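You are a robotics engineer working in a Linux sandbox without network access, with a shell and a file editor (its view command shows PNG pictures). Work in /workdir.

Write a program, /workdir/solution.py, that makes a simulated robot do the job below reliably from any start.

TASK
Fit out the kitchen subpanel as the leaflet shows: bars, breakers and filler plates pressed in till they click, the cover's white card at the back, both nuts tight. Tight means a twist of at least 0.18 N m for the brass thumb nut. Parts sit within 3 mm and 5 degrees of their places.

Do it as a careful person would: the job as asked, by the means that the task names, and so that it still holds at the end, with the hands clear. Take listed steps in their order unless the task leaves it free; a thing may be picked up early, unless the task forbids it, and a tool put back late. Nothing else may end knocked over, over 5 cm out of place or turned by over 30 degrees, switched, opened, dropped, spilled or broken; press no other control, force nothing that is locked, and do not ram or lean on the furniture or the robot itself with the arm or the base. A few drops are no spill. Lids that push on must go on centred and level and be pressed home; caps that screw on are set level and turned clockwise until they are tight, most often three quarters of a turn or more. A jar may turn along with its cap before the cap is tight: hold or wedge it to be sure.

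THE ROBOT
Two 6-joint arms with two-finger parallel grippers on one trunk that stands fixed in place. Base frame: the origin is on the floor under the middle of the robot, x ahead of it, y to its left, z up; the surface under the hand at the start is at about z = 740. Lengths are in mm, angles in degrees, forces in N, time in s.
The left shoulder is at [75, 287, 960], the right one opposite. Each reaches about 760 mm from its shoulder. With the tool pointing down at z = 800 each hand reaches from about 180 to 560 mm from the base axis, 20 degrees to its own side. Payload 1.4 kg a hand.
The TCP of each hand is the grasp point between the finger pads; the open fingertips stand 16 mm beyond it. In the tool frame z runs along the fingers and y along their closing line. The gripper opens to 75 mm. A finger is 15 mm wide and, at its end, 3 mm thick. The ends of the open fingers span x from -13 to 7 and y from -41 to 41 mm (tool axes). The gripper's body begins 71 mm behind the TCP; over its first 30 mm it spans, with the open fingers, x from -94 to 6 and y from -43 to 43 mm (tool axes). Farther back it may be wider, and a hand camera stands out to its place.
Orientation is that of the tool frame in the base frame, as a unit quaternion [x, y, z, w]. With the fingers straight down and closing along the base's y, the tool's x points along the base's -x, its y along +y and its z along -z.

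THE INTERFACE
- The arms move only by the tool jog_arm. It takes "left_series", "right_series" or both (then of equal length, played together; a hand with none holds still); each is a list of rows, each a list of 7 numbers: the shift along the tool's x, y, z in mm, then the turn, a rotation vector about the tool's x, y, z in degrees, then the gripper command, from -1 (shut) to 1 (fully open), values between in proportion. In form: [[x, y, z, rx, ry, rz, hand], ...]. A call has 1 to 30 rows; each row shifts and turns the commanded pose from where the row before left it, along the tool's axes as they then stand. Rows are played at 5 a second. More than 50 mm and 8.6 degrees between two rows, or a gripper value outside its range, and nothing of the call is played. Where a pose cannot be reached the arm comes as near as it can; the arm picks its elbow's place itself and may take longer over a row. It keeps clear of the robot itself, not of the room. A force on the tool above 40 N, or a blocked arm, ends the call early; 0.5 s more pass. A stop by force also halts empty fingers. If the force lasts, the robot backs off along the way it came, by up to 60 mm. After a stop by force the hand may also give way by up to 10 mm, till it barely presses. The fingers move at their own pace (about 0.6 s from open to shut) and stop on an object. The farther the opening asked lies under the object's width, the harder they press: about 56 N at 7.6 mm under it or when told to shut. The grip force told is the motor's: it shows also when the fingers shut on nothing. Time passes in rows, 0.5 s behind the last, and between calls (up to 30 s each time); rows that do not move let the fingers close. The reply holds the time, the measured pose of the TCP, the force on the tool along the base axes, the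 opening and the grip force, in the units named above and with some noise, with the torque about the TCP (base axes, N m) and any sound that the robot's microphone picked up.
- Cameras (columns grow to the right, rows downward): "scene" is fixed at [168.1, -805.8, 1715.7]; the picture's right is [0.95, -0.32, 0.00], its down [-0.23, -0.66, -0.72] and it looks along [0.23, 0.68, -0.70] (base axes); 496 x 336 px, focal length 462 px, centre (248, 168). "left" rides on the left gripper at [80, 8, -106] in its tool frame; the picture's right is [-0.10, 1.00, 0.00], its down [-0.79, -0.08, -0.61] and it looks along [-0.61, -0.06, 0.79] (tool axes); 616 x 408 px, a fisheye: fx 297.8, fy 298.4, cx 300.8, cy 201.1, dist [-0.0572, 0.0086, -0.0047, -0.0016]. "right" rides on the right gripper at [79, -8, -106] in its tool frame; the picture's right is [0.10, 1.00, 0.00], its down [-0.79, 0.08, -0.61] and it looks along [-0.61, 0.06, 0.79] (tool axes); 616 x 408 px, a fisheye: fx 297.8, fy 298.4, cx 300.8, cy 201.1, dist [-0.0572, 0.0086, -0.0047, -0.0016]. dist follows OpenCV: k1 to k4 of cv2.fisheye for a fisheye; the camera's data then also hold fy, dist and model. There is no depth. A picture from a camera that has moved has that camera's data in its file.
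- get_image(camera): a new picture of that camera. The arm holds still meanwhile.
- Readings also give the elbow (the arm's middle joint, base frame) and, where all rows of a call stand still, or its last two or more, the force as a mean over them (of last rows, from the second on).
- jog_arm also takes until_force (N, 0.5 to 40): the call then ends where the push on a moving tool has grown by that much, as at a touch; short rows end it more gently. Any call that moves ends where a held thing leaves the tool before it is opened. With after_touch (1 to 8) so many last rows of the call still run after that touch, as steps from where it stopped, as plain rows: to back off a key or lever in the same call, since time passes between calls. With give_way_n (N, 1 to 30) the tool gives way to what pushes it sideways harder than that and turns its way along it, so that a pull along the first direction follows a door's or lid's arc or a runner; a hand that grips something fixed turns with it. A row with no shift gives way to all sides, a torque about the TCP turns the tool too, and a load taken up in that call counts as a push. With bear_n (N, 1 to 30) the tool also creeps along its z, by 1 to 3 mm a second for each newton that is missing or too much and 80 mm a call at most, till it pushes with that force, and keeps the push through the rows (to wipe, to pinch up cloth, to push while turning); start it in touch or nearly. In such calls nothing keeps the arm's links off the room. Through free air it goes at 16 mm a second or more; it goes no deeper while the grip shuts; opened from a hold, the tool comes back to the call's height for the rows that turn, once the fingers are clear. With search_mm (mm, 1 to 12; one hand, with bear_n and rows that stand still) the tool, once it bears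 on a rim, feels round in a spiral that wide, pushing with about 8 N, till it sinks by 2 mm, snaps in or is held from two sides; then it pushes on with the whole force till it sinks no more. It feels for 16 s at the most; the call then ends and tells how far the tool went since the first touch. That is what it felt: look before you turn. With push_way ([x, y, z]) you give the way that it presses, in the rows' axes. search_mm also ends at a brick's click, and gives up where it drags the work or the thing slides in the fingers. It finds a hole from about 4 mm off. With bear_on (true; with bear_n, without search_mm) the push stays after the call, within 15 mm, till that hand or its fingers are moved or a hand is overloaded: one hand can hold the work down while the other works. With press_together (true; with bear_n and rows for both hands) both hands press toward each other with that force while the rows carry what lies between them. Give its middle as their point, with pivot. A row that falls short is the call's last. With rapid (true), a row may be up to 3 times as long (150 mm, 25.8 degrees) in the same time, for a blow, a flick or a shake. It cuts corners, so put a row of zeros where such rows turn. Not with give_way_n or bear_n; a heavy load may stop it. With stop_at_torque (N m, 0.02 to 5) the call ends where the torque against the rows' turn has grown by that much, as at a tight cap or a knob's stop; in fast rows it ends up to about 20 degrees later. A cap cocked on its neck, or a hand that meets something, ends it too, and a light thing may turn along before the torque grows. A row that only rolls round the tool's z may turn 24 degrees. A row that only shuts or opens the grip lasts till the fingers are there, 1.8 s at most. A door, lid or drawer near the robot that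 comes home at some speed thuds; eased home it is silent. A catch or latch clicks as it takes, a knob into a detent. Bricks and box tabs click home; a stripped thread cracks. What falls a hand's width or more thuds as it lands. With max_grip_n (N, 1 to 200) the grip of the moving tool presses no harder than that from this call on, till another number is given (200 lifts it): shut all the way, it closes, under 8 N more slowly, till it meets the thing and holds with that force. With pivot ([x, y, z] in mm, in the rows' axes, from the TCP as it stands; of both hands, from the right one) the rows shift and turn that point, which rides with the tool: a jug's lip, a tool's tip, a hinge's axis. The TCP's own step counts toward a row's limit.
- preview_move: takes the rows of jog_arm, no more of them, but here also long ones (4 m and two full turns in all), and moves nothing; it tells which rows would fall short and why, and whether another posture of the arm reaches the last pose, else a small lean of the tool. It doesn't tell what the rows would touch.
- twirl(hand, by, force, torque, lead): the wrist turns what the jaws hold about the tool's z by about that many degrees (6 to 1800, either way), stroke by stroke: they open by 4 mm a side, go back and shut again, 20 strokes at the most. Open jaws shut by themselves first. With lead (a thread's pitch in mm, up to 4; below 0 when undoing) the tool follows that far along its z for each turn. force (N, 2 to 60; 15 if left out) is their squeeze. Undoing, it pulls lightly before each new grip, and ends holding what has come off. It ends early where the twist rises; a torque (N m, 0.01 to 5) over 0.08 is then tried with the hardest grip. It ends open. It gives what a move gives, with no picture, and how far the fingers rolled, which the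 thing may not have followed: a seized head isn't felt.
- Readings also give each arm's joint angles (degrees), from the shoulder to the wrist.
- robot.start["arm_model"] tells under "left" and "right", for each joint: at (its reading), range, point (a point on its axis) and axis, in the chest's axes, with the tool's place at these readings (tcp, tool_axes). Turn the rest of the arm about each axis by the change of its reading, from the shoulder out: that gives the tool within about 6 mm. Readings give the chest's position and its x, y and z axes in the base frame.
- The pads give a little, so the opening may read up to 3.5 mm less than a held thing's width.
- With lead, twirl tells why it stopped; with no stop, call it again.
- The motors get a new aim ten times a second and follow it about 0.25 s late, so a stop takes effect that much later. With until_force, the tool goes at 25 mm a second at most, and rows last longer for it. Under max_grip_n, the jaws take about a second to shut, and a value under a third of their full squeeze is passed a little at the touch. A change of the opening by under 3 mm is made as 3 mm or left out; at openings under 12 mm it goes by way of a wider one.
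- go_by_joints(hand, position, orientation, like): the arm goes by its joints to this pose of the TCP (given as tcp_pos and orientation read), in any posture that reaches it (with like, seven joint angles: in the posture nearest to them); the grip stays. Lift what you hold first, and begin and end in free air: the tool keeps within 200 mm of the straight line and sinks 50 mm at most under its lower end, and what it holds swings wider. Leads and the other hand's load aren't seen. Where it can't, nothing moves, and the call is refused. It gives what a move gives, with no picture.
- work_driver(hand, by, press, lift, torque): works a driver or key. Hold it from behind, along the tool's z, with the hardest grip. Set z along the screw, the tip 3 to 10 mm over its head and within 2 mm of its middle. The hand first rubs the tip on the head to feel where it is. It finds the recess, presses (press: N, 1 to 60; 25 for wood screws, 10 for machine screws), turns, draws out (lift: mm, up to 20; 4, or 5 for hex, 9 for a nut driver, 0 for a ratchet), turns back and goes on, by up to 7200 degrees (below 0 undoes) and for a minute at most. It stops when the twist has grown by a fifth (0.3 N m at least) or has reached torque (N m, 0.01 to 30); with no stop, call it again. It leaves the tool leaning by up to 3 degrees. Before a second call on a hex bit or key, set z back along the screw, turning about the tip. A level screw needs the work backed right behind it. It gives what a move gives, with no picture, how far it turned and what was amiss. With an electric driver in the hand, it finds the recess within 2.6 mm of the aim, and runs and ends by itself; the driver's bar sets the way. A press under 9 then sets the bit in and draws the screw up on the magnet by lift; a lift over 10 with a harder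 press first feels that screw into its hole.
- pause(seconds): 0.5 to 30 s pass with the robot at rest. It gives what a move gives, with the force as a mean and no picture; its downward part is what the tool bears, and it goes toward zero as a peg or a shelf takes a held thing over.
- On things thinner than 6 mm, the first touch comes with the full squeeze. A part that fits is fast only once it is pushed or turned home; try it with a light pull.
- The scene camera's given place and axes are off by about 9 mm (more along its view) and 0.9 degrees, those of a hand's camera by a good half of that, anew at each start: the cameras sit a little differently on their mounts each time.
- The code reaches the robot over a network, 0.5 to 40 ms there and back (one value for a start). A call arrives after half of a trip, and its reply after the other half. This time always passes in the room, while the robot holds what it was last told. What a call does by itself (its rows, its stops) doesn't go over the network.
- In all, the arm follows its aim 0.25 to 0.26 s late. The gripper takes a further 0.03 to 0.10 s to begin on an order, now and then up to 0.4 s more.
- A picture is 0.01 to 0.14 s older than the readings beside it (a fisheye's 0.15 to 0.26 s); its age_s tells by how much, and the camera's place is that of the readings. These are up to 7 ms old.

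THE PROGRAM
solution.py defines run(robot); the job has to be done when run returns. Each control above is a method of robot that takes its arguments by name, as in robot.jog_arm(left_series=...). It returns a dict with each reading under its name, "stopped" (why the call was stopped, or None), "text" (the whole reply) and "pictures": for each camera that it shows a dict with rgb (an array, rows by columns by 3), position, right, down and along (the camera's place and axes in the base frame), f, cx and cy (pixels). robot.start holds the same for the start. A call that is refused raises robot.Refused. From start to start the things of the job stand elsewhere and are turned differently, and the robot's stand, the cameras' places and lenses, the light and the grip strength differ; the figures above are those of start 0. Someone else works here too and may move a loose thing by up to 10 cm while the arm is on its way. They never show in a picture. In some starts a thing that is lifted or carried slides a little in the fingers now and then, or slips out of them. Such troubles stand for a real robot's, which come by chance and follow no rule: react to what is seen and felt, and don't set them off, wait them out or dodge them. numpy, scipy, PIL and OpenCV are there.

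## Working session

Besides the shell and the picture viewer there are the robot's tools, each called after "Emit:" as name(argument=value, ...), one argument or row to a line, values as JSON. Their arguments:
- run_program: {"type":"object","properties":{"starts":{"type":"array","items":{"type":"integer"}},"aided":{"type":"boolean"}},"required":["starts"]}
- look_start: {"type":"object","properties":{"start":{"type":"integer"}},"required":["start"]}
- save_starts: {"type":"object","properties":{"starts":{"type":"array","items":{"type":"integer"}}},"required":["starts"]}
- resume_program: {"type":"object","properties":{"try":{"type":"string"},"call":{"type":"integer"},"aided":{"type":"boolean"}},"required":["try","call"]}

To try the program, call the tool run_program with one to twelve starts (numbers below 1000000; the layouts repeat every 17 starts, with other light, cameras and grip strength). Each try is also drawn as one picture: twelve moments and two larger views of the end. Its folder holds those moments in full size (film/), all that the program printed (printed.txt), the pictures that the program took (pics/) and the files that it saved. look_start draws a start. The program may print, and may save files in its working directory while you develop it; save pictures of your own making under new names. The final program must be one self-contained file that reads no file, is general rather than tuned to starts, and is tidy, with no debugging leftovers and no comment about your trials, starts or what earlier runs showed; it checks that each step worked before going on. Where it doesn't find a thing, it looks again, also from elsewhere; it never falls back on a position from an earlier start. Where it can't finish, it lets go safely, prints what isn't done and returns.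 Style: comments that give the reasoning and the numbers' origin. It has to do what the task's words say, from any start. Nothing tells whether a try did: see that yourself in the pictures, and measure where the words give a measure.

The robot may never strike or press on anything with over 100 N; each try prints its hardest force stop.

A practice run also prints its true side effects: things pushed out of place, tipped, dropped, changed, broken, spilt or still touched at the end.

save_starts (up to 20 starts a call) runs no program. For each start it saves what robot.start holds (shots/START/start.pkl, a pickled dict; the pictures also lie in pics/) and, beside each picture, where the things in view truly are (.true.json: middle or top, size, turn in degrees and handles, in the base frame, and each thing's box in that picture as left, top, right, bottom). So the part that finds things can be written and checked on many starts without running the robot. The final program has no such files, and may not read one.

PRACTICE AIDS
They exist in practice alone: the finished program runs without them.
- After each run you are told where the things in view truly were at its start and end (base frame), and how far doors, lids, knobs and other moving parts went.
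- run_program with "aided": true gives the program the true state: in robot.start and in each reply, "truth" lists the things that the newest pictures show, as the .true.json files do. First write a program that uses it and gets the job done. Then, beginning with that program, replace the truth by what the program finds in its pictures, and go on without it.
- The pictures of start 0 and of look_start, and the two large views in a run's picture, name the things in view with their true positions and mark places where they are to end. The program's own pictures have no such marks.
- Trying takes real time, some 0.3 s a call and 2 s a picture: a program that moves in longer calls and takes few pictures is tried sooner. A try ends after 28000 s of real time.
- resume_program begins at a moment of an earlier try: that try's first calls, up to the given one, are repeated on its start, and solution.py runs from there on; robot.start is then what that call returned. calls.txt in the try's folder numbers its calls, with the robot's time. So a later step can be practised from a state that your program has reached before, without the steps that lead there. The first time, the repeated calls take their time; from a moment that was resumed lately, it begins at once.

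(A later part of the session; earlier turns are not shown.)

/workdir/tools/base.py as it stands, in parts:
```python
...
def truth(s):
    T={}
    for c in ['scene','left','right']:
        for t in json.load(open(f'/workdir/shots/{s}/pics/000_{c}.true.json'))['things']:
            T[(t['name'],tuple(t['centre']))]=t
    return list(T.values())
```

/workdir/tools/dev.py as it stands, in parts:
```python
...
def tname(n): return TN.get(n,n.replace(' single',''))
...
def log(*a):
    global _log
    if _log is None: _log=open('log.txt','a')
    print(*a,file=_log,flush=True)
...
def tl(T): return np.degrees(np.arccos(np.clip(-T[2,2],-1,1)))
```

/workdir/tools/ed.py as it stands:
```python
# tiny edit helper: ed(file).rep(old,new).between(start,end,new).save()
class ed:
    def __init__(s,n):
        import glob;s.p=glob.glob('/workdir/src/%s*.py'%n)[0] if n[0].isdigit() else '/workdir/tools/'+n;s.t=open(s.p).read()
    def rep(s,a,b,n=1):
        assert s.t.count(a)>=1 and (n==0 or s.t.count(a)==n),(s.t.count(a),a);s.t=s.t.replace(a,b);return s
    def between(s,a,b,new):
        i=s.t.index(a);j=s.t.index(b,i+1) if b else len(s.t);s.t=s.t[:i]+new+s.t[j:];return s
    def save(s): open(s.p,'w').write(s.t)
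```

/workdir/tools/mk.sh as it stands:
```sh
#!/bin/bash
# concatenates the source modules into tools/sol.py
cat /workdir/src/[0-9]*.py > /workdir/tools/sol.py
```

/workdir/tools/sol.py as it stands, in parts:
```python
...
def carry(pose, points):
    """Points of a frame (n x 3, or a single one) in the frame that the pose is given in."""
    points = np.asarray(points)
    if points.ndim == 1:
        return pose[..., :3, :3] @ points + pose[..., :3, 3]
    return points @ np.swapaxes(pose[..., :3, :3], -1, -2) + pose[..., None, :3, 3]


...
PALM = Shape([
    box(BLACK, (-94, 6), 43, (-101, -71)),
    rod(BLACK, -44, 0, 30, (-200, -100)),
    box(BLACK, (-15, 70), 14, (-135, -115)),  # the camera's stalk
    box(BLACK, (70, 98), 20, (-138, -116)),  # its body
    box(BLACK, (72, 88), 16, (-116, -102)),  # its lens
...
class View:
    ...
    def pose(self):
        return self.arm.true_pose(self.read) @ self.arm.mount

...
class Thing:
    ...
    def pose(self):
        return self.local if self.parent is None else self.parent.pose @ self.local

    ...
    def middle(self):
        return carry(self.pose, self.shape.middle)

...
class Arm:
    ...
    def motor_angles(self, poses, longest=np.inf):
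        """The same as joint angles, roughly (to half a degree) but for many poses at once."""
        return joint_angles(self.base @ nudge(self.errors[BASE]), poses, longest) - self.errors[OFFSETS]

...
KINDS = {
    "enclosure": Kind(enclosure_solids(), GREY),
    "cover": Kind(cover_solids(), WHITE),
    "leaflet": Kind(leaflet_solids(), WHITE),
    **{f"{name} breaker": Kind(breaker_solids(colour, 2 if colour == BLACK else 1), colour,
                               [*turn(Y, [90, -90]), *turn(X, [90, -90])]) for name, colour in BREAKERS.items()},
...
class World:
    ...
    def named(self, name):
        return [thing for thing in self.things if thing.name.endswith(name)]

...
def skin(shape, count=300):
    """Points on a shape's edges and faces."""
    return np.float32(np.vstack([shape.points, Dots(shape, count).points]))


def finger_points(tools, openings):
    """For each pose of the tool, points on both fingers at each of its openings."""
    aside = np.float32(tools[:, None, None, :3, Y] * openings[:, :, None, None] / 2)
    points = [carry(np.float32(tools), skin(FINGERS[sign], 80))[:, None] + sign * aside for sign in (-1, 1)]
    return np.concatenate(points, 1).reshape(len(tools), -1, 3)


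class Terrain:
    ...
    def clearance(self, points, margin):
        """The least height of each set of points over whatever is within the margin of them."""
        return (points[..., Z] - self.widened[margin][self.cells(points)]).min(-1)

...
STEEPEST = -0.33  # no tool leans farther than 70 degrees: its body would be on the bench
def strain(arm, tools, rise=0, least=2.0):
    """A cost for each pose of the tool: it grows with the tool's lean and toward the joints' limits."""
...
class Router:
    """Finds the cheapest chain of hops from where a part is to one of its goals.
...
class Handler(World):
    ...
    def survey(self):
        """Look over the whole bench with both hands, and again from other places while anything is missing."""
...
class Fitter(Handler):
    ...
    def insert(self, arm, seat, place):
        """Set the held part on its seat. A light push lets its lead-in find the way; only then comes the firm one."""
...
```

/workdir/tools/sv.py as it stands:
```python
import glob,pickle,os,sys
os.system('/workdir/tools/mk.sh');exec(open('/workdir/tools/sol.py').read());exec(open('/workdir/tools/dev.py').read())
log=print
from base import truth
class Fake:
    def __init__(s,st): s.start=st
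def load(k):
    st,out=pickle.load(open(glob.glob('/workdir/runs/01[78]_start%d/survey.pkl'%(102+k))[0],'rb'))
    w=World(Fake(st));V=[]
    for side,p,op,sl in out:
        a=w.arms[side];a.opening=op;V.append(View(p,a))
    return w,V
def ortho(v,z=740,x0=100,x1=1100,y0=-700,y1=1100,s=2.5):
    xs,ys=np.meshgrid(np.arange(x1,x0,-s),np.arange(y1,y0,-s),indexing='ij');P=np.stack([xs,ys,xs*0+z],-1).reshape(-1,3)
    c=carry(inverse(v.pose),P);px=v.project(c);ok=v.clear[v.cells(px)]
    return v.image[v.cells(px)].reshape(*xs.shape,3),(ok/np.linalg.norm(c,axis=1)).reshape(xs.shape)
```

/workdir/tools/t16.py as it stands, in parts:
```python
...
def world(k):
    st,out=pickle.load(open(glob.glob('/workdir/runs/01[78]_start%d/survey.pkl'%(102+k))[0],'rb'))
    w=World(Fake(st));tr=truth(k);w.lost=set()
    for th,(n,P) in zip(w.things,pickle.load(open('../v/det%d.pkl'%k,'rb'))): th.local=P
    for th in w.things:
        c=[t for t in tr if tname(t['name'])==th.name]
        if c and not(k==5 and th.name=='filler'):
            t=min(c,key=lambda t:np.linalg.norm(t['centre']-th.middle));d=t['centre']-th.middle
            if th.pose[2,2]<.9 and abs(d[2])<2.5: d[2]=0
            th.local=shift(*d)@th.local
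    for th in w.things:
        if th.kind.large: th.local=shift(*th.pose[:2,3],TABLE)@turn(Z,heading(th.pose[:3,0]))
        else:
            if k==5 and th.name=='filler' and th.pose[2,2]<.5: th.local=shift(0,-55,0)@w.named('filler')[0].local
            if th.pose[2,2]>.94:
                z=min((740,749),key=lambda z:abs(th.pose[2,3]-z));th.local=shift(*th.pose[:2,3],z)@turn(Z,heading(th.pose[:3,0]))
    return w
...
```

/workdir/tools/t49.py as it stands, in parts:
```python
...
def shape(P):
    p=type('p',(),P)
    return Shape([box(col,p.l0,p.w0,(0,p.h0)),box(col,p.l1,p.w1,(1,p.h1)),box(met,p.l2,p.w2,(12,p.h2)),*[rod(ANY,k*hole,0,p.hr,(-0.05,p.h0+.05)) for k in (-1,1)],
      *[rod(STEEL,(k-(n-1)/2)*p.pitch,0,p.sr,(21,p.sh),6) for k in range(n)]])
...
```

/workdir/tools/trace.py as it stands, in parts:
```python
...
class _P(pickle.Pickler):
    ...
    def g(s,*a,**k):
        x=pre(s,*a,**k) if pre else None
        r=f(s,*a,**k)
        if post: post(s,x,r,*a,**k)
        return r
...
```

View /workdir/v/a.png

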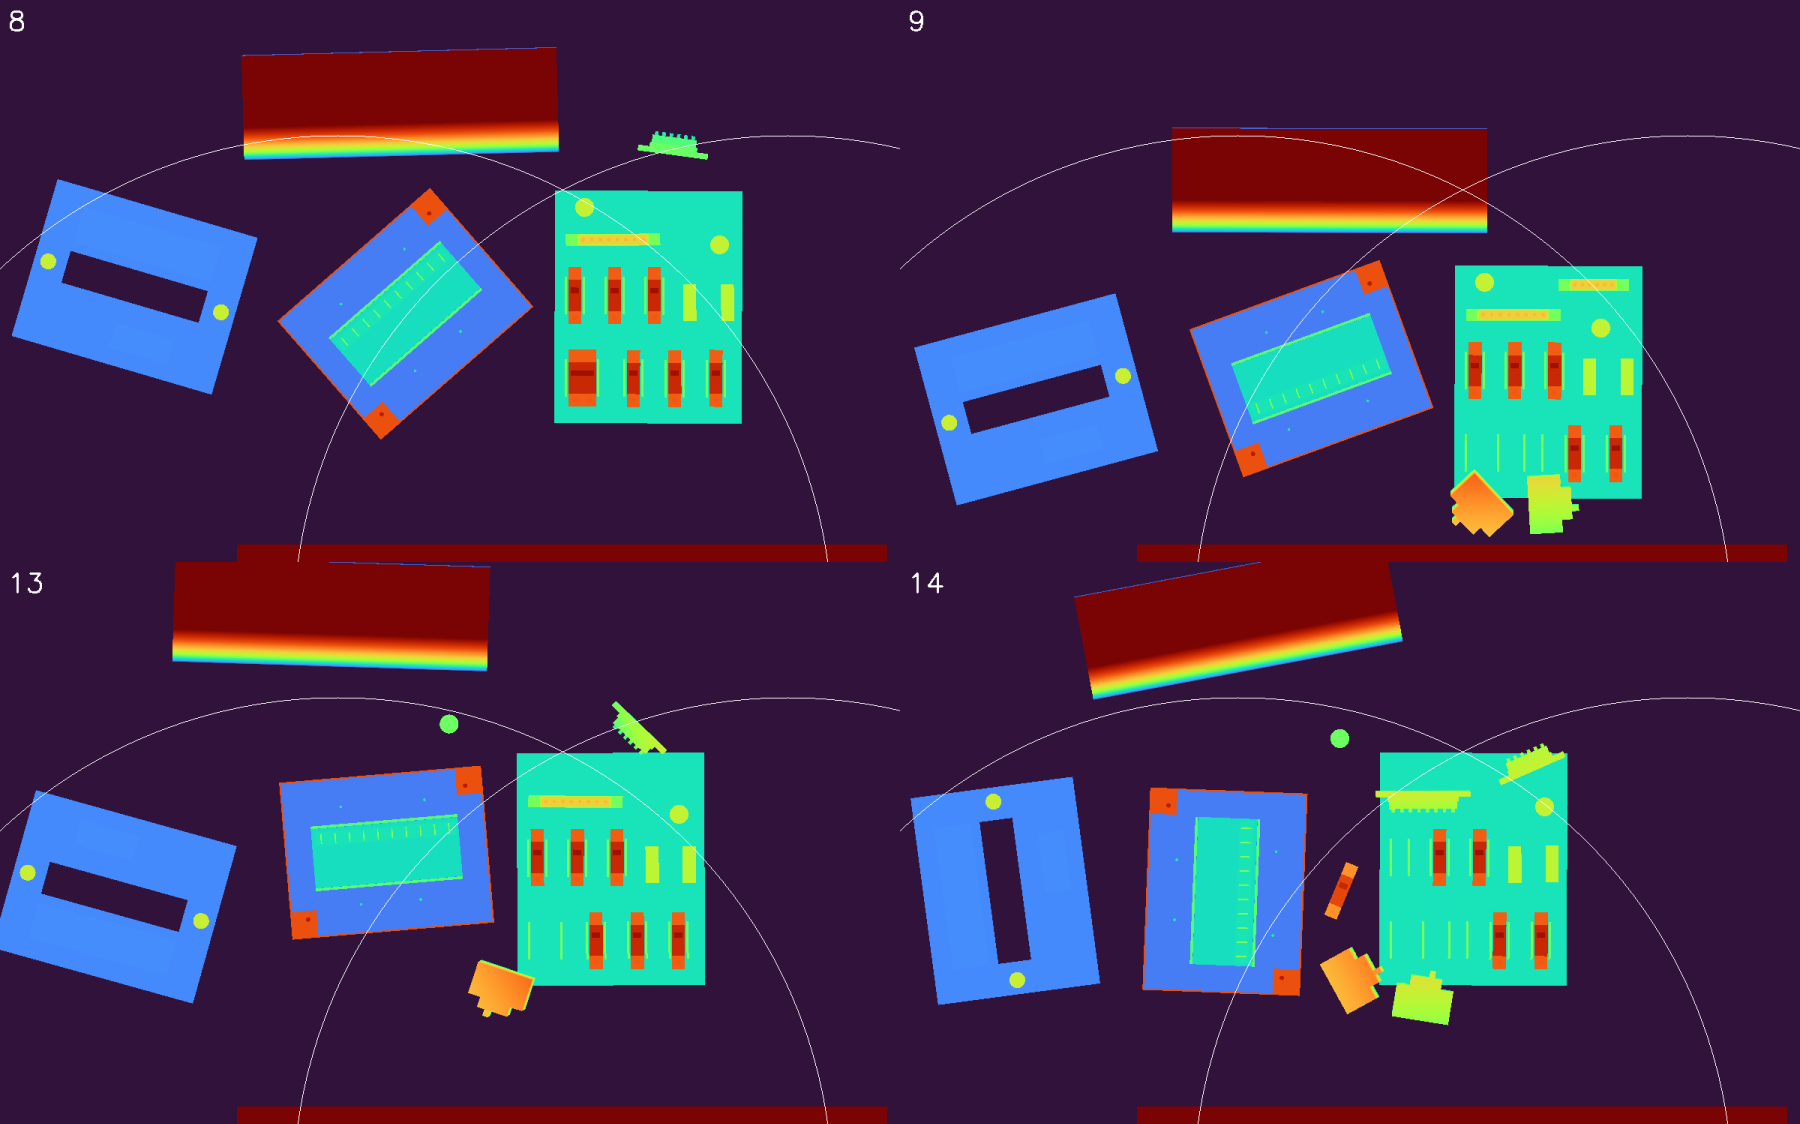

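```bash
cd /workdir; for s in 8 3 4 7; do echo "== $s"; grep -v "^    look" runs/027_start$s/log.txt | cut -c1-150 | awk '/INSTALL ground/{f=1} /INSTALL.*breaker/{f=0} f' | grep -E "plan|took|SETB|lies|press"; done; grep -E "^(blue|black|ground|neutral|nut)" v/p2.txt | head -70 | cut -c1-150
```

```text
== 8
  plan 1.2s ground bar [ 696. -153.  749.] yaw82 tilt87 right fam2 tilt32>20 skew19 [346.  67. 748.] up0.0
  took True w22.4/22.0 [-2.7  0.4  5.   3.4 -4.7 -2. ]
  plan 0.3s ground bar [ 682. -153.  842.] yaw76 tilt74 right fam-1 tilt32>25 skew0 [337. 105. 748.] up0.0
  lies ground bar [336.  97. 748.] yaw-12 tilt90 [ 0.5  0.2 -3.4 -0.   1.3 -0. ]
  plan 0.1s ground bar [336.  97. 748.] yaw-12 tilt90 right fam3 tilt50>40 skew0 [352.  90. 740.] up1.0
  took True w58.8/60.0 [-0.5 -0.2  2.4  0.2 -2.6  0.3]
  plan 0.2s ground bar [336.  96. 851.] yaw-14 tilt92 right fam-1 tilt49>43 skew0 [368.  62. 740.] up1.0
  lies ground bar [368.  62. 751.] yaw48 tilt0 [-0.3 -0.5  0.  -0.  -0.1 -0.3]
  plan 0.0s ground bar [368.  62. 751.] yaw48 tilt0 left fam0 tilt10>10 skew0 FINAL
  took True w15.3/15.8 [-0.4 -0.1 -1.3  0.1 -1.8  0.2]
  plan 0.0s ground bar [365.  65. 856.] yaw48 tilt2 left fam-1 tilt10>8 skew0 FINAL
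    press 24 moved [ 0.5  1.9 -1.2] [-4.  2.  2.] True
== 3
  plan 2.5s ground bar [ 687. -286.  748.] yaw-61 tilt102 right fam2 tilt19>10 skew6 [384. -40. 748.] up0.0
  took True w23.4/22.0 [ 3.6  0.1 -7.7  0.1 -0.9  0.2]
  plan 0.2s ground bar [ 653. -293.  840.] yaw-62 tilt104 None
  plan 3.2s ground bar [ 653. -293.  840.] yaw-62 tilt104 None
    press 0 moved [ 0.   0.5 -0. ] [-1. -1.  1.] True
 SETBACK [75 t154 c89] no way to bring it to its place
  plan 1.1s ground bar [ 690. -284.  751.] yaw-64 tilt98 right fam2 tilt22>10 skew10 [370. -14. 748.] up0.0
  took True w23.0/22.0 [ 0.6  0.2  8.8  1.5 -0.8  0.8]
  plan 0.6s ground bar [ 673. -286.  833.] yaw-67 tilt108 right fam-1 tilt20>11 skew0 [365.  -3. 748.] up0.0
  lies ground bar [361. -11. 748.] yaw-22 tilt90 [ 0.1  0.1 -2.  -0.   1.2  0. ]
  plan 0.1s ground bar [361. -11. 748.] yaw-22 tilt90 right fam3 tilt50>40 skew0 [370. -38. 740.] up1.0
  took True w62.6/60.0 [-0.3  0.   0.3 -0.  -0.5  0.7]
  plan 0.2s ground bar [356. -14. 852.] yaw-23 tilt89 right fam-1 tilt49>41 skew0 [360. -14. 740.] up1.0
  lies ground bar [362. -12. 751.] yaw80 tilt0 [ 1.4 -1.4  0.2 -0.  -0.  -0.3]
  plan 0.0s ground bar [362. -12. 751.] yaw80 tilt0 left fam0 tilt10>10 skew0 FINAL
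  took True w15.2/15.8 [-0.7 -0.1 -1.1  0.5 -1.4  0. ]
  plan 0.0s ground bar [361. -11. 856.] yaw80 tilt1 left fam-1 tilt9>9 skew0 FINAL
    press 24 moved [-1.1 -0.1 -0.9] [-3.  1. -1.] True
== 4
  plan 1.8s ground bar [ 641. -245.  754.] yaw65 tilt81 right fam2 tilt44>50 skew7 [590. -35. 748.] up0.0
  took True w23.0/22.0 [-3.1  0.5 -2.3 -0.8  1.4 -1.2]
  plan 0.3s ground bar [ 628. -245.  852.] yaw62 tilt85 None
  plan 3.0s ground bar [ 628. -245.  852.] yaw62 tilt85 None
    press 0 moved [1.  0.  0.2] [ 1. -1.  1.] False
 SETBACK [96 t189 c92] no way to bring it to its place
  plan 0.6s ground bar [ 646. -247.  754.] yaw59 tilt91 right fam2 tilt33>40 skew0 [446. 117. 755.] up0.0
  took True w23.0/22.0 [ 0.8  0.  -0.3 -1.1  0.4 -0.4]
  plan 0.6s ground bar [ 618. -247.  849.] yaw60 tilt89 right fam-1 tilt32>40 skew0 [584. -26. 748.] up0.0
  lies ground bar [574. -26. 750.] yaw90 tilt91 [ 0.4 -1.5 -0.7 -1.3  2.3  0.7]
  plan 0.2s ground bar [574. -26. 750.] yaw90 tilt91 left fam3 tilt51>40 skew0 [499. 288. 740.] up1.0
  took True w62.6/60.0 [ 1.9 -0.  -0.7  0.   0.   0.2]
  plan 0.2s ground bar [568. -20. 838.] yaw90 tilt89 left fam-1 tilt49>40 skew0 [499. 288. 740.] up1.0
  lies ground bar [499. 285. 751.] yaw-167 tilt0 [ 0.4  2.2 -0.   0.  -0.  -0.1]
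  plan 0.0s ground bar [499. 285. 751.] yaw-167 tilt0 left fam0 tilt0>0 skew0 FINAL
 SETBACK [156 t279 c105] the ground bar slipped out of the fingers
  plan 0.0s ground bar [491. 284. 751.] yaw13 tilt0 left fam1 tilt0>0 skew0 FINAL
 SETBACK [168 t298 c108] the ground bar isn't where it was
  plan 0.0s ground bar [543. 292. 751.] yaw12 tilt0 left fam3 tilt10>10 skew0 FINAL
 SETBACK [183 t326 c112] the ground bar slipped out of the fingers
  plan 0.0s ground bar [529. 360. 751.] yaw-168 tilt0 left fam0 tilt0>0 skew0 FINAL
  took True w15.1/15.8 [ 2.  -0.  -0.3 -0.1  0.3 -0.1]
  plan 0.0s ground bar [528. 359. 862.] yaw-168 tilt0 left fam-1 tilt0>0 skew0 FINAL
    press 24 moved [-0.5 -0.5 -1.3] [ 3. -2. -0.] True
== 7
  plan 1.7s ground bar [648. -93. 756.] yaw-115 tilt81 right fam2 tilt47>50 skew11 [348. 209. 748.] up0.0
  took True w23.5/22.0 [ 2.8  0.4 -1.3  0.4  7.3 -0.5]
  plan 0.3s ground bar [ 637. -100.  851.] yaw-123 tilt86 None
  plan 3.4s ground bar [ 637. -100.  851.] yaw-123 tilt86 None
    press 0 moved [ 1.1 -0.9 -0.6] [-2. -0.  0.] False
 SETBACK [87 t235 c115] no way to bring it to its place
  plan 0.7s ground bar [656. -94. 755.] yaw-124 tilt84 right fam2 tilt43>50 skew0 [515. 104. 748.] up0.0
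  took True w23.0/22.0 [-0.5  0.3  0.  -0.4  0.2 -0.8]
  plan 0.2s ground bar [635. -98. 851.] yaw-124 tilt83 right fam-1 tilt43>50 skew0 [513.  76. 748.] up0.0
  lies ground bar [515.  88. 748.] yaw168 tilt90 [-0.6  0.   0.9 -0.  -2.2  0. ]
  plan 0.1s ground bar [515.  88. 748.] yaw168 tilt90 left fam2 tilt10>10 skew0 [550. 272. 755.] up0.0
  took True w23.2/22.0 [ 0.9  0.1 -0.2 -0.4  0.1 -0.3]
  plan 0.1s ground bar [513.  91. 849.] yaw170 tilt89 left fam-1 tilt9>10 skew0 [550. 272. 755.] up0.0
 SETBACK [138 t309 c127] the hand didn't get down
  plan 0.2s ground bar [549. 283. 761.] yaw-170 tilt90 None
  plan 3.1s ground bar [549. 283. 761.] yaw-170 tilt90 None
    press 0 moved [-0.1 -1.2  0.3] [-1.  1. -0.] False
 SETBACK [145 t324 c130] no way to bring it to its place
  plan 0.2s ground bar [516.  86. 747.] yaw169 tilt91 left fam2 tilt9>10 skew0 [358. 416. 748.] up0.0
  took True w23.0/22.0 [ 0.2  0.7  1.7  0.2 -0.4  1.2]
  plan 0.1s ground bar [513.  88. 851.] yaw168 tilt90 left fam-1 tilt9>10 skew0 [349. 389. 748.] up0.0
 SETBACK [170 t359 c135] the hand didn't get down
    press 0 moved [ 0.7 -0.3  0.3] [ 1. -1.  1.] False
  plan 0.3s neutral bar [579. -14. 760.] yaw90 tilt1 left fam0 tilt30>30 skew0 [424. 464. 740.] up1.0
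  took False w30.0/15.8 False
  plan 1.5s neutral bar [581. -14. 753.] yaw-89 tilt165 None
  plan 4.3s neutral bar [581. -14. 753.] yaw-89 tilt165 None
 SETBACK [192 t409 c148] no way to bring it to its place
  plan 0.1s neutral bar [579. -15. 760.] yaw90 tilt1 left fam0 tilt30>30 skew0 [344. 244. 740.] up1.0
  took True w15.5/15.8 [ 0.6  0.2 -1.3 -0.2 -0.6 -0.6]
  plan 0.2s neutral bar [566. -11. 848.] yaw91 tilt2 left fam-1 tilt30>31 skew0 [340. 344. 740.] up1.0
  lies neutral bar [342. 346. 751.] yaw100 tilt0 [ 1.6 -1.5  0.2  0.1  0.1  0.6]
  plan 0.0s neutral bar [342. 346. 751.] yaw100 tilt0 left fam1 tilt0>0 skew0 FINAL
  took True w11.5/12.2 [ 0.6  0.4  0.7 -0.4  1.3  0.3]
  plan 0.0s neutral bar [341. 346. 856.] yaw99 tilt1 left fam-1 tilt1>1 skew0 FINAL
    press 24 moved [-1.1  0.9 -0.8] [-2. -1. -0.] True
  plan 0.4s ground bar [518.  84. 747.] yaw169 tilt91 left fam2 tilt10>10 skew0 [423. 444. 748.] up0.0
  took True w23.2/22.0 [ 0.9 -0.  -0.9 -0.3  0.3 -0.2]
  plan 0.4s ground bar [514.  87. 849.] yaw171 tilt89 left fam-1 tilt9>10 skew0 [527.  82. 748.] up0.0
  lies ground bar [529.  93. 748.] yaw178 tilt90 [-1.2 -0.   0.2 -0.1 -0.7  0.1]
  plan 0.4s ground bar [529.  93. 748.] yaw178 tilt90 left fam2 tilt10>10 skew0 [357. 420. 748.] up0.0
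  took True w23.0/22.0 [ 3.1 -0.4 -0.8 -0.1  1.3  0.2]
  plan 0.4s ground bar [519.  98. 849.] yaw176 tilt90 left fam-1 tilt10>11 skew0 [514.  86. 748.] up0.0
  lies ground bar [515.  96. 748.] yaw179 tilt90 [-1.4  0.  -1.2  0.1 -2.1  0.1]
  plan 0.5s ground bar [515.  96. 748.] yaw179 tilt90 left fam2 tilt10>10 skew0 [410. 417. 748.] up0.0
  took True w23.0/22.0 [ 1.4 -0.1 -0.2  0.2  1.4  0.2]
  plan 0.4s ground bar [515.  96. 859.] yaw179 tilt90 left fam-1 tilt10>11 skew0 [527.  82. 748.] up0.0
  lies ground bar [529.  92. 748.] yaw178 tilt90 [-2.2  0.2 -0.9  0.  -0.1  0.1]
  plan 0.5s ground bar [529.  92. 748.] yaw178 tilt90 left fam2 tilt10>10 skew0 [410. 417. 748.] up0.0
  took True w23.0/22.0 [ 1.5 -0.1 -1.1 -0.   1.1  0. ]
  plan 0.4s ground bar [519.  98. 847.] yaw179 tilt90 left fam-1 tilt9>11 skew0 [410. 417. 748.] up0.0
  lies ground bar [404. 425. 748.] yaw-147 tilt90 [ 0.   0.  -0.6 -0.1 -1.1  0.1]
  plan 0.1s ground bar [404. 425. 748.] yaw-147 tilt90 left fam3 tilt50>40 skew0 [426. 428. 740.] up1.0
  took True w62.5/60.0 [ 0.1 -0.1  0.4  0.1 -1.   0.1]
  plan 0.1s ground bar [403. 424. 853.] yaw-146 tilt91 left fam-1 tilt50>41 skew0 [382. 444. 740.] up1.0
  lies ground bar [382. 444. 751.] yaw30 tilt0 [ 0.5  0.2  0.1 -0.1  0.   0.2]
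  plan 0.0s ground bar [382. 444. 751.] yaw30 tilt0 left fam0 tilt10>10 skew0 FINAL
  took True w15.2/15.8 [-1.  -0.  -0.7  0.  -1.1  0.3]
  plan 0.0s ground bar [380. 443. 857.] yaw30 tilt0 left fam-1 tilt9>9 skew0 FINAL
    press 24 moved [-0.3  0.3 -0.5] [-5. -0. -1.] True
neutral  L1[t30>30] 1.2s
ground b R0[t0>0](282,70,740) L0[t0>0] 1.3s
blue bre NOPLAN 3.5s
blue bre R1[t0>0](350,-64,749) L0[t10>10] 0.3s
black br L3[t11>0](468,553,760) L0[t50>40](448,504,742) L0[t0>0] 2.3s
nut      L6[t20>20] 1.4s
nut      R7[t0>0](376,52,798) L1[t0>0] 2.3s
neutral  L1[t10>10] 0.1s
ground b R2[t45>50](522,8,757) L2[t19>19](428,574,750) L3[t50>40](411,554,742) L3[t10>10] 2.6s
black br L1[t10>10] 0.1s
blue bre L1[t0>0] 0.1s
blue bre L0[t20>20] 0.1s
nut      L5[t30>30] 1.1s
nut      R0[t29>29] 1.6s
neutral  R1[t29>29](360,149,742) L1[t0>0] 0.5s
ground b R2[t21>30](542,-19,757) L3[t49>40](482,399,742) L0[t0>0] 1.0s
black br L1[t0>0] 0.1s
blue bre R0[t8>10](546,-106,757) R0[t30>59](408,138,748) L1[t0>0] 0.6s
blue bre R0[t30>30] 0.3s
nut      R2[t30>30] 0.7s
nut      R4[t0>0](390,-66,749) L0[t0>0] 3.7s
neutral  L0[t0>0] 0.1s
ground b R3[t54>40](546,-27,749) L1[t30>30] 0.4s
blue bre L0[t0>0] 0.1s
blue bre L0[t20>20] 0.1s
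black br L0[t15>59](368,495,740) L0[t0>0] 0.3s
nut      L10[t20>20] 1.0s
nut      L4[t40>40] 0.8s
neutral  L0[t50>50](359,193,740) L0[t0>0] 0.4s
ground b R2[t43>50](353,317,748) L2[t10>10](380,402,748) L3[t49>40](370,412,740) L0[t0>0] 2.7s
black br L2[t7>10](371,91,758) L0[t50>40](357,119,740) L1[t10>10] 0.5s
blue bre L1[t10>10] 0.1s
blue bre L0[t29>29] 0.1s
nut      NOPLAN 2.2s
nut      R8[t10>10](452,-3,749) L3[t0>0] 3.4s
neutral  RIGHT NOPLAN 6.5s
ground b RIGHT R2[t25>19 sk25](566,-33,757) R2[t39>39](589,57,757) L2[t29>29](451,536,750) L3[t49>40](383,528,742) L0[t10>10] 8.1s
blue bre L0[t20>59](448,469,740) L1[t0>0] 0.3s
blue bre L1[t20>20](549,154,740) L0[t0>0] 0.3s
black br R0[t40>40](375,167,740) L0[t10>10] 0.2s
nut      L8[t40>40] 1.3s
nut      R1[t10>10](443,27,749) L5[t10>10] 1.6s
neutral  L1[t29>29] 0.2s
ground b R2[t9>10](495,-180,757) R3[t50>40](406,-229,749) R1[t10>10] 3.3s
black br L1[t0>0] 0.2s
blue bre L1[t0>0] 0.1s
blue bre R1[t0>0](377,18,740) L0[t10>10] 0.3s
nut      L7[t20>20] 0.8s
nut      R10[t0>0] 1.4s
neutral  R0[t50>50](502,233,748) L1[t10>10] 0.4s
ground b R3[t53>40](358,111,740) L1[t10>10] 0.3s
black br L0[t0>0] 0.1s
blue bre L0[t10>10] 0.1s
blue bre L0[t29>29] 0.1s
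nut      L1[t40>40] 0.6s
nut      R3[t30>30] 1.2s
```

```bash
cd /workdir/tools; cat > /tmp/g.py <<'EOF'
import re,sys,numpy as np
sys.path.insert(0,'/workdir/tools')
from base import truth
for s in (0,1,2,3,4,6,7,8):
    L=open('/workdir/runs/027_start%d/log.txt'%s).read().split('surveyed')[0]
    out=[]
    for n,t in (('cover','subpanel cover'),('green breaker','green single breaker'),('neutral bar','white neutral bar'),('ground bar','green ground bar')):
        m=re.search(r'choose True %s \[(.*?)\]'%n,L);c=[x for x in truth(s) if x['name']==t]
        if m and c: out.append((np.array(m.group(1).split(),float)-c[0]['centre']).round()[:2])
    print(s,*out)
EOF
python3 /tmp/g.py; python3 - <<'EOF'
import sys
sys.path.insert(0,'/workdir/tools')
from base import truth
print([t['name'] for t in truth(0)])
for k in range(17):
    print(k,[(t['name'],t['centre'],t.get('size')) for t in truth(k) if 'rag' in t['name'] or 'cloth' in t['name']])
EOF
```

```text
0 [-20.   5.] [-14.   2.] [-14.   3.] [-12.   3.]
1 [11. -3.] [10. -3.] [ 9. -3.] [11. -4.]
2 [ 3. -9.] [ -3. -10.] [ -3. -11.] [ -3. -11.]
3 [2. 3.] [ 9. -2.] [ 7. -1.] [11.  0.]
4 [-18.   5.] [-13.   4.] [-13.   6.] [-12.   5.]
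6 [6. 3.] [ 7. -4.] [ 7. -6.] [ 7. -6.]
7 [-10.   5.] [-1.  3.] [-1.  4.] [0. 4.]
8 [-9. -3.] [-11.  -4.] [-12.  -4.] [-12.  -4.]
['subpanel enclosure', 'subpanel cover', 'black double breaker', 'red single breaker', 'red single breaker', 'yellow single breaker', 'blue single breaker', 'green single breaker', 'blue single breaker', 'white neutral bar', 'green ground bar', 'white filler plate', 'white filler plate', 'brass thumb nut', 'brass thumb nut', 'breaker carrier']
0 []
1 []
2 []
3 []
4 []
5 []
6 []
7 []
8 []
9 []
10 []
11 []
12 []
13 []
14 []
15 []
16 []
```

```bash
cd /workdir/tools; cat > /tmp/g.py <<'EOF'
exec(open('sv.py').read())
for k in range(17):
    tr=truth(k);out=[]
    for n,P in pickle.load(open('../v/det%d.pkl'%k,'rb')):
        if n in('green breaker','neutral bar','cover') and P is not None:
            c=[t for t in tr if tname(t['name'])==n]
            if c: out.append((carry(P,KINDS[n].shape.middle)-c[0]['centre']).round()[:2])
    st,_=pickle.load(open(glob.glob('/workdir/runs/01[78]_start%d/survey.pkl'%(102+k))[0],'rb'))
    print(k,*out,st['chest position'])
EOF
python3 /tmp/g.py; sed -n '/def truth/,/^def /p' base.py; ls ../shots
```

```text
0 [-9.  3.] [-6.  3.] [-8.  2.] [0.0, 0.1, 960.0]
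1 [ 0. -2.] [ 5. -3.] [ 4. -3.] [-0.1, -0.1, 960.0]
2 [ 8. -8.] [-1. -9.] [ -2. -11.] [0.1, -0.0, 960.1]
3 [ 5. -2.] [ 7. -6.] [ 4. -5.] [-0.1, -0.1, 960.0]
4 [-16.  -1.] [-15.  -5.] [-18.  -3.] [0.1, 0.0, 960.1]
5 [-3. -3.] [-9. -4.] [-9. -5.] [-0.1, -0.1, 960.1]
6 [11.  3.] [12.  2.] [11.  1.] [0.0, 0.1, 960.0]
7 [-8.  7.] [-1.  6.] [-3.  6.] [-0.0, -0.0, 960.0]
8 [-8.  1.] [-6. -1.] [-7. -2.] [0.1, -0.1, 960.0]
9 [-7.  2.] [-5.  0.] [-6.  0.] [-0.0, -0.0, 960.0]
10 [ 3. -2.] [ 2. -4.] [ 2. -5.] [-0.0, 0.1, 960.1]
11 [-1.  9.] [10.  6.] [9. 7.] [-0.2, -0.0, 960.0]
12 [-1. -3.] [-3. -4.] [-4. -6.] [-0.0, -0.0, 960.2]
13 [13.  5.] [19.  3.] [19.  3.] [0.0, -0.1, 960.0]
14 [ 8. -3.] [ 6. -3.] [ 3. -3.] [-0.1, 0.1, 960.0]
15 [-7. -3.] [-3. -4.] [-5. -4.] [-0.1, 0.0, 960.1]
16 [-11.   6.] [-3.  6.] [-4.  5.] [-0.0, -0.1, 960.1]
def truth(s):
    T={}
    for c in ['scene','left','right']:
        for t in json.load(open(f'/workdir/shots/{s}/pics/000_{c}.true.json'))['things']:
            T[(t['name'],tuple(t['centre']))]=t
    return list(T.values())
0
1
10
11
12
13
14
15
16
2
3
4
5
6
7
8
9
```

```bash
cd /workdir/tools; python3 - <<'EOF'
from ed import ed
ed('t16.py').rep('''    for th in w.things:
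        c=[t for t in tr if tname(t['name'])==th.name]
''','''    g=w.named('green breaker')[0];OFF=(g.middle-[t for t in tr if tname(t['name'])==g.name][0]['centre'])*(1,1,0)
    for th in w.things:
        c=[t for t in tr if tname(t['name'])==th.name]
''').rep("d=t['centre']-th.middle\n","d=t['centre']-th.middle+OFF\n            if 'bar' in th.name: d+=th.pose[:3,2]*2.5\n").save()
EOF
cat > t53.py <<'EOF'
exec(open('t16.py').read().split("if __name__")[0])
k=int(sys.argv[1]);w=world(k);th=min(w.named(sys.argv[2]),key=lambda t:t.pose[2,2]-t.middle[0]/1e4)
print(th.middle,th.pose[:3,:3].round(2))
r=Router(w,th,collections.Counter());G=r.grasps;T=th.pose@G.pose;ter=r.terrain
for arm in r.arms:
    st=strain(arm,T,15);ok=np.flatnonzero(st<np.inf);print(arm.side,len(ok),'of',(T[:,2,2]<STEEPEST).sum())
    if not len(ok): continue
    palm=ter.clearance(carry(np.float32(T[ok]),skin(PALM,500)),10);palm4=ter.clearance(carry(np.float32(T[ok]),skin(PALM,500)),4)
    fp=finger_points(T[ok],np.linspace(G.width[ok],r.openings[ok],3).T);fin=ter.clearance(fp,1)
    for i in np.argsort(-np.minimum(palm,fin))[:12]: print('  fam',G.family[ok[i]],'tilt%.0f'%tl(T[ok[i]]),'palm %.0f %.0f fin %.1f'%(palm[i],palm4[i],fin[i]),arm.motor_angles(T[ok[i]]).round(),T[ok[i],:3,3].round())
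EOF
python3 t53.py 9 "blue breaker"; python3 t53.py 8 "ground bar";  python3 t53.py 13 "nut"
```

```text
[ 223.  -121.5  755.7] [[-0.2 -1.   0.1]
 [-0.  -0.1 -1. ]
 [ 1.  -0.2  0. ]]
left 40 of 97
  fam 2 tilt19 palm 11 12 fin -10.1 [ -66.   54.  -17.  -30.  -18. -112.] [ 236. -116.  769.]
  fam 2 tilt19 palm 7 9 fin -14.4 [ -66.   54.  -16.  -31.  -18. -112.] [ 235. -116.  766.]
  fam 2 tilt11 palm 1 1 fin -16.1 [-66.  50. -10. -45.  10.  69.] [ 229. -116.  769.]
  fam 2 tilt21 palm -19 -19 fin -4.5 [-70.  48.  -4. -50.  20.  72.] [ 227. -117.  769.]
  fam 2 tilt11 palm -2 -2 fin -21.7 [-66.  51. -10. -45.  10.  69.] [ 230. -116.  766.]
  fam 2 tilt21 palm -22 -22 fin -10.3 [-70.  48.  -4. -50.  20.  72.] [ 228. -117.  766.]
  fam 2 tilt1 palm 18 18 fin -24.3 [-63.  54. -16. -38.   1.  66.] [ 231. -116.  770.]
  fam 2 tilt9 palm -2 -2 fin -26.3 [ -69.   50.  -10.  -38.   -9. -108.] [ 234. -116.  769.]
  fam 2 tilt1 palm 15 15 fin -27.3 [-63.  55. -16. -39.   1.  66.] [ 231. -116.  767.]
  fam 2 tilt9 palm 14 14 fin -27.5 [-59.  60. -25. -31.  -8.  62.] [ 234. -116.  769.]
  fam 2 tilt9 palm 12 12 fin -30.4 [-59.  60. -25. -31.  -8.  62.] [ 233. -116.  767.]
  fam 2 tilt19 palm 3 5 fin -35.4 [-56.  68. -36. -21. -17.  58.] [ 236. -116.  769.]
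right 73 of 97
  fam 2 tilt11 palm 1 1 fin -16.1 [ 46.  16.  50. -74.  -7. -42.] [ 229. -116.  769.]
  fam 2 tilt21 palm -19 -19 fin -4.5 [ 51.  12.  57. -83. -15. -46.] [ 227. -117.  769.]
  fam 2 tilt11 palm -2 -2 fin -21.7 [ 45.  17.  50. -75.  -7. -42.] [ 230. -116.  766.]
  fam 2 tilt21 palm -22 -22 fin -10.3 [ 51.  13.  57. -84. -15. -45.] [ 228. -117.  766.]
  fam 2 tilt1 palm 18 18 fin -24.3 [ 41.  22.  41. -64.  -1. -38.] [ 231. -116.  770.]
  fam 2 tilt1 palm 15 15 fin -27.3 [ 41.  23.  42. -65.  -1. -38.] [ 231. -116.  767.]
  fam 2 tilt9 palm 14 14 fin -27.5 [ 38.  30.  33. -55.   5. -34.] [ 234. -116.  769.]
  fam 2 tilt9 palm 12 12 fin -30.4 [ 38.  30.  33. -55.   5. -34.] [ 233. -116.  767.]
  fam 2 tilt19 palm 3 5 fin -35.4 [ 35.  38.  23. -45.  10. -30.] [ 236. -116.  769.]
  fam 2 tilt19 palm 0 2 fin -38.2 [ 35.  38.  24. -45.  10. -30.] [ 235. -116.  766.]
  fam 2 tilt31 palm -42 -42 fin 2.8 [ 57.   9.  64. -93. -25. -49.] [ 225. -117.  768.]
  fam 2 tilt29 palm -9 -1 fin -43.8 [ 33.  47.  14. -34.  14. -26.] [ 238. -116.  768.]
[ 703.1 -150.   748. ] [[ 0.1 -0.   1. ]
 [ 1.  -0.  -0.1]
 [ 0.   1.   0. ]]
left 0 of 187
right 0 of 187
[702.4 154.1 748. ] [[-0.5  0.9  0. ]
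 [-0.9 -0.5  0. ]
 [ 0.   0.   1. ]]
left 38 of 720
  fam 8 tilt50 palm -4 -0 fin -4.9 [-16.  70. -33. -86.  14.  12.] [693. 154. 759.]
  fam 8 tilt50 palm -7 -3 fin -5.1 [-16.  71. -34. -85.  14.  12.] [695. 154. 757.]
  fam 7 tilt50 palm -11 -9 fin -11.3 [-13.  69. -29. -89.   1.   1.] [693. 156. 759.]
  fam 7 tilt50 palm -13 -5 fin -11.3 [-13.  70. -31. -89.   1.   1.] [695. 156. 757.]
  fam 5 tilt50 palm 4 4 fin -15.3 [ -7.  75. -43. -76. -26. -24.] [695. 161. 759.]
  fam 6 tilt50 palm -0 -0 fin -15.3 [-10.  70. -32. -86. -13. -11.] [694. 159. 759.]
  fam 5 tilt50 palm 2 2 fin -15.6 [ -8.  76. -45. -76. -26. -24.] [697. 159. 757.]
  fam 6 tilt50 palm -3 -1 fin -15.6 [-10.  71. -34. -86. -13. -11.] [696. 157. 757.]
  fam 5 tilt60 palm -24 -24 fin -25.1 [ -6.  70. -26. -99. -31. -20.] [694. 162. 757.]
  fam 8 tilt60 palm -26 -26 fin -18.7 [ -17.   67.  -18. -108.   17.   10.] [691. 154. 757.]
  fam 5 tilt60 palm -26 -26 fin -25.3 [ -6.  71. -28. -98. -31. -20.] [696. 160. 756.]
  fam 7 tilt60 palm -27 -26 fin -24.6 [ -13.   66.  -15. -111.    1.    0.] [692. 156. 757.]
right 0 of 720
```

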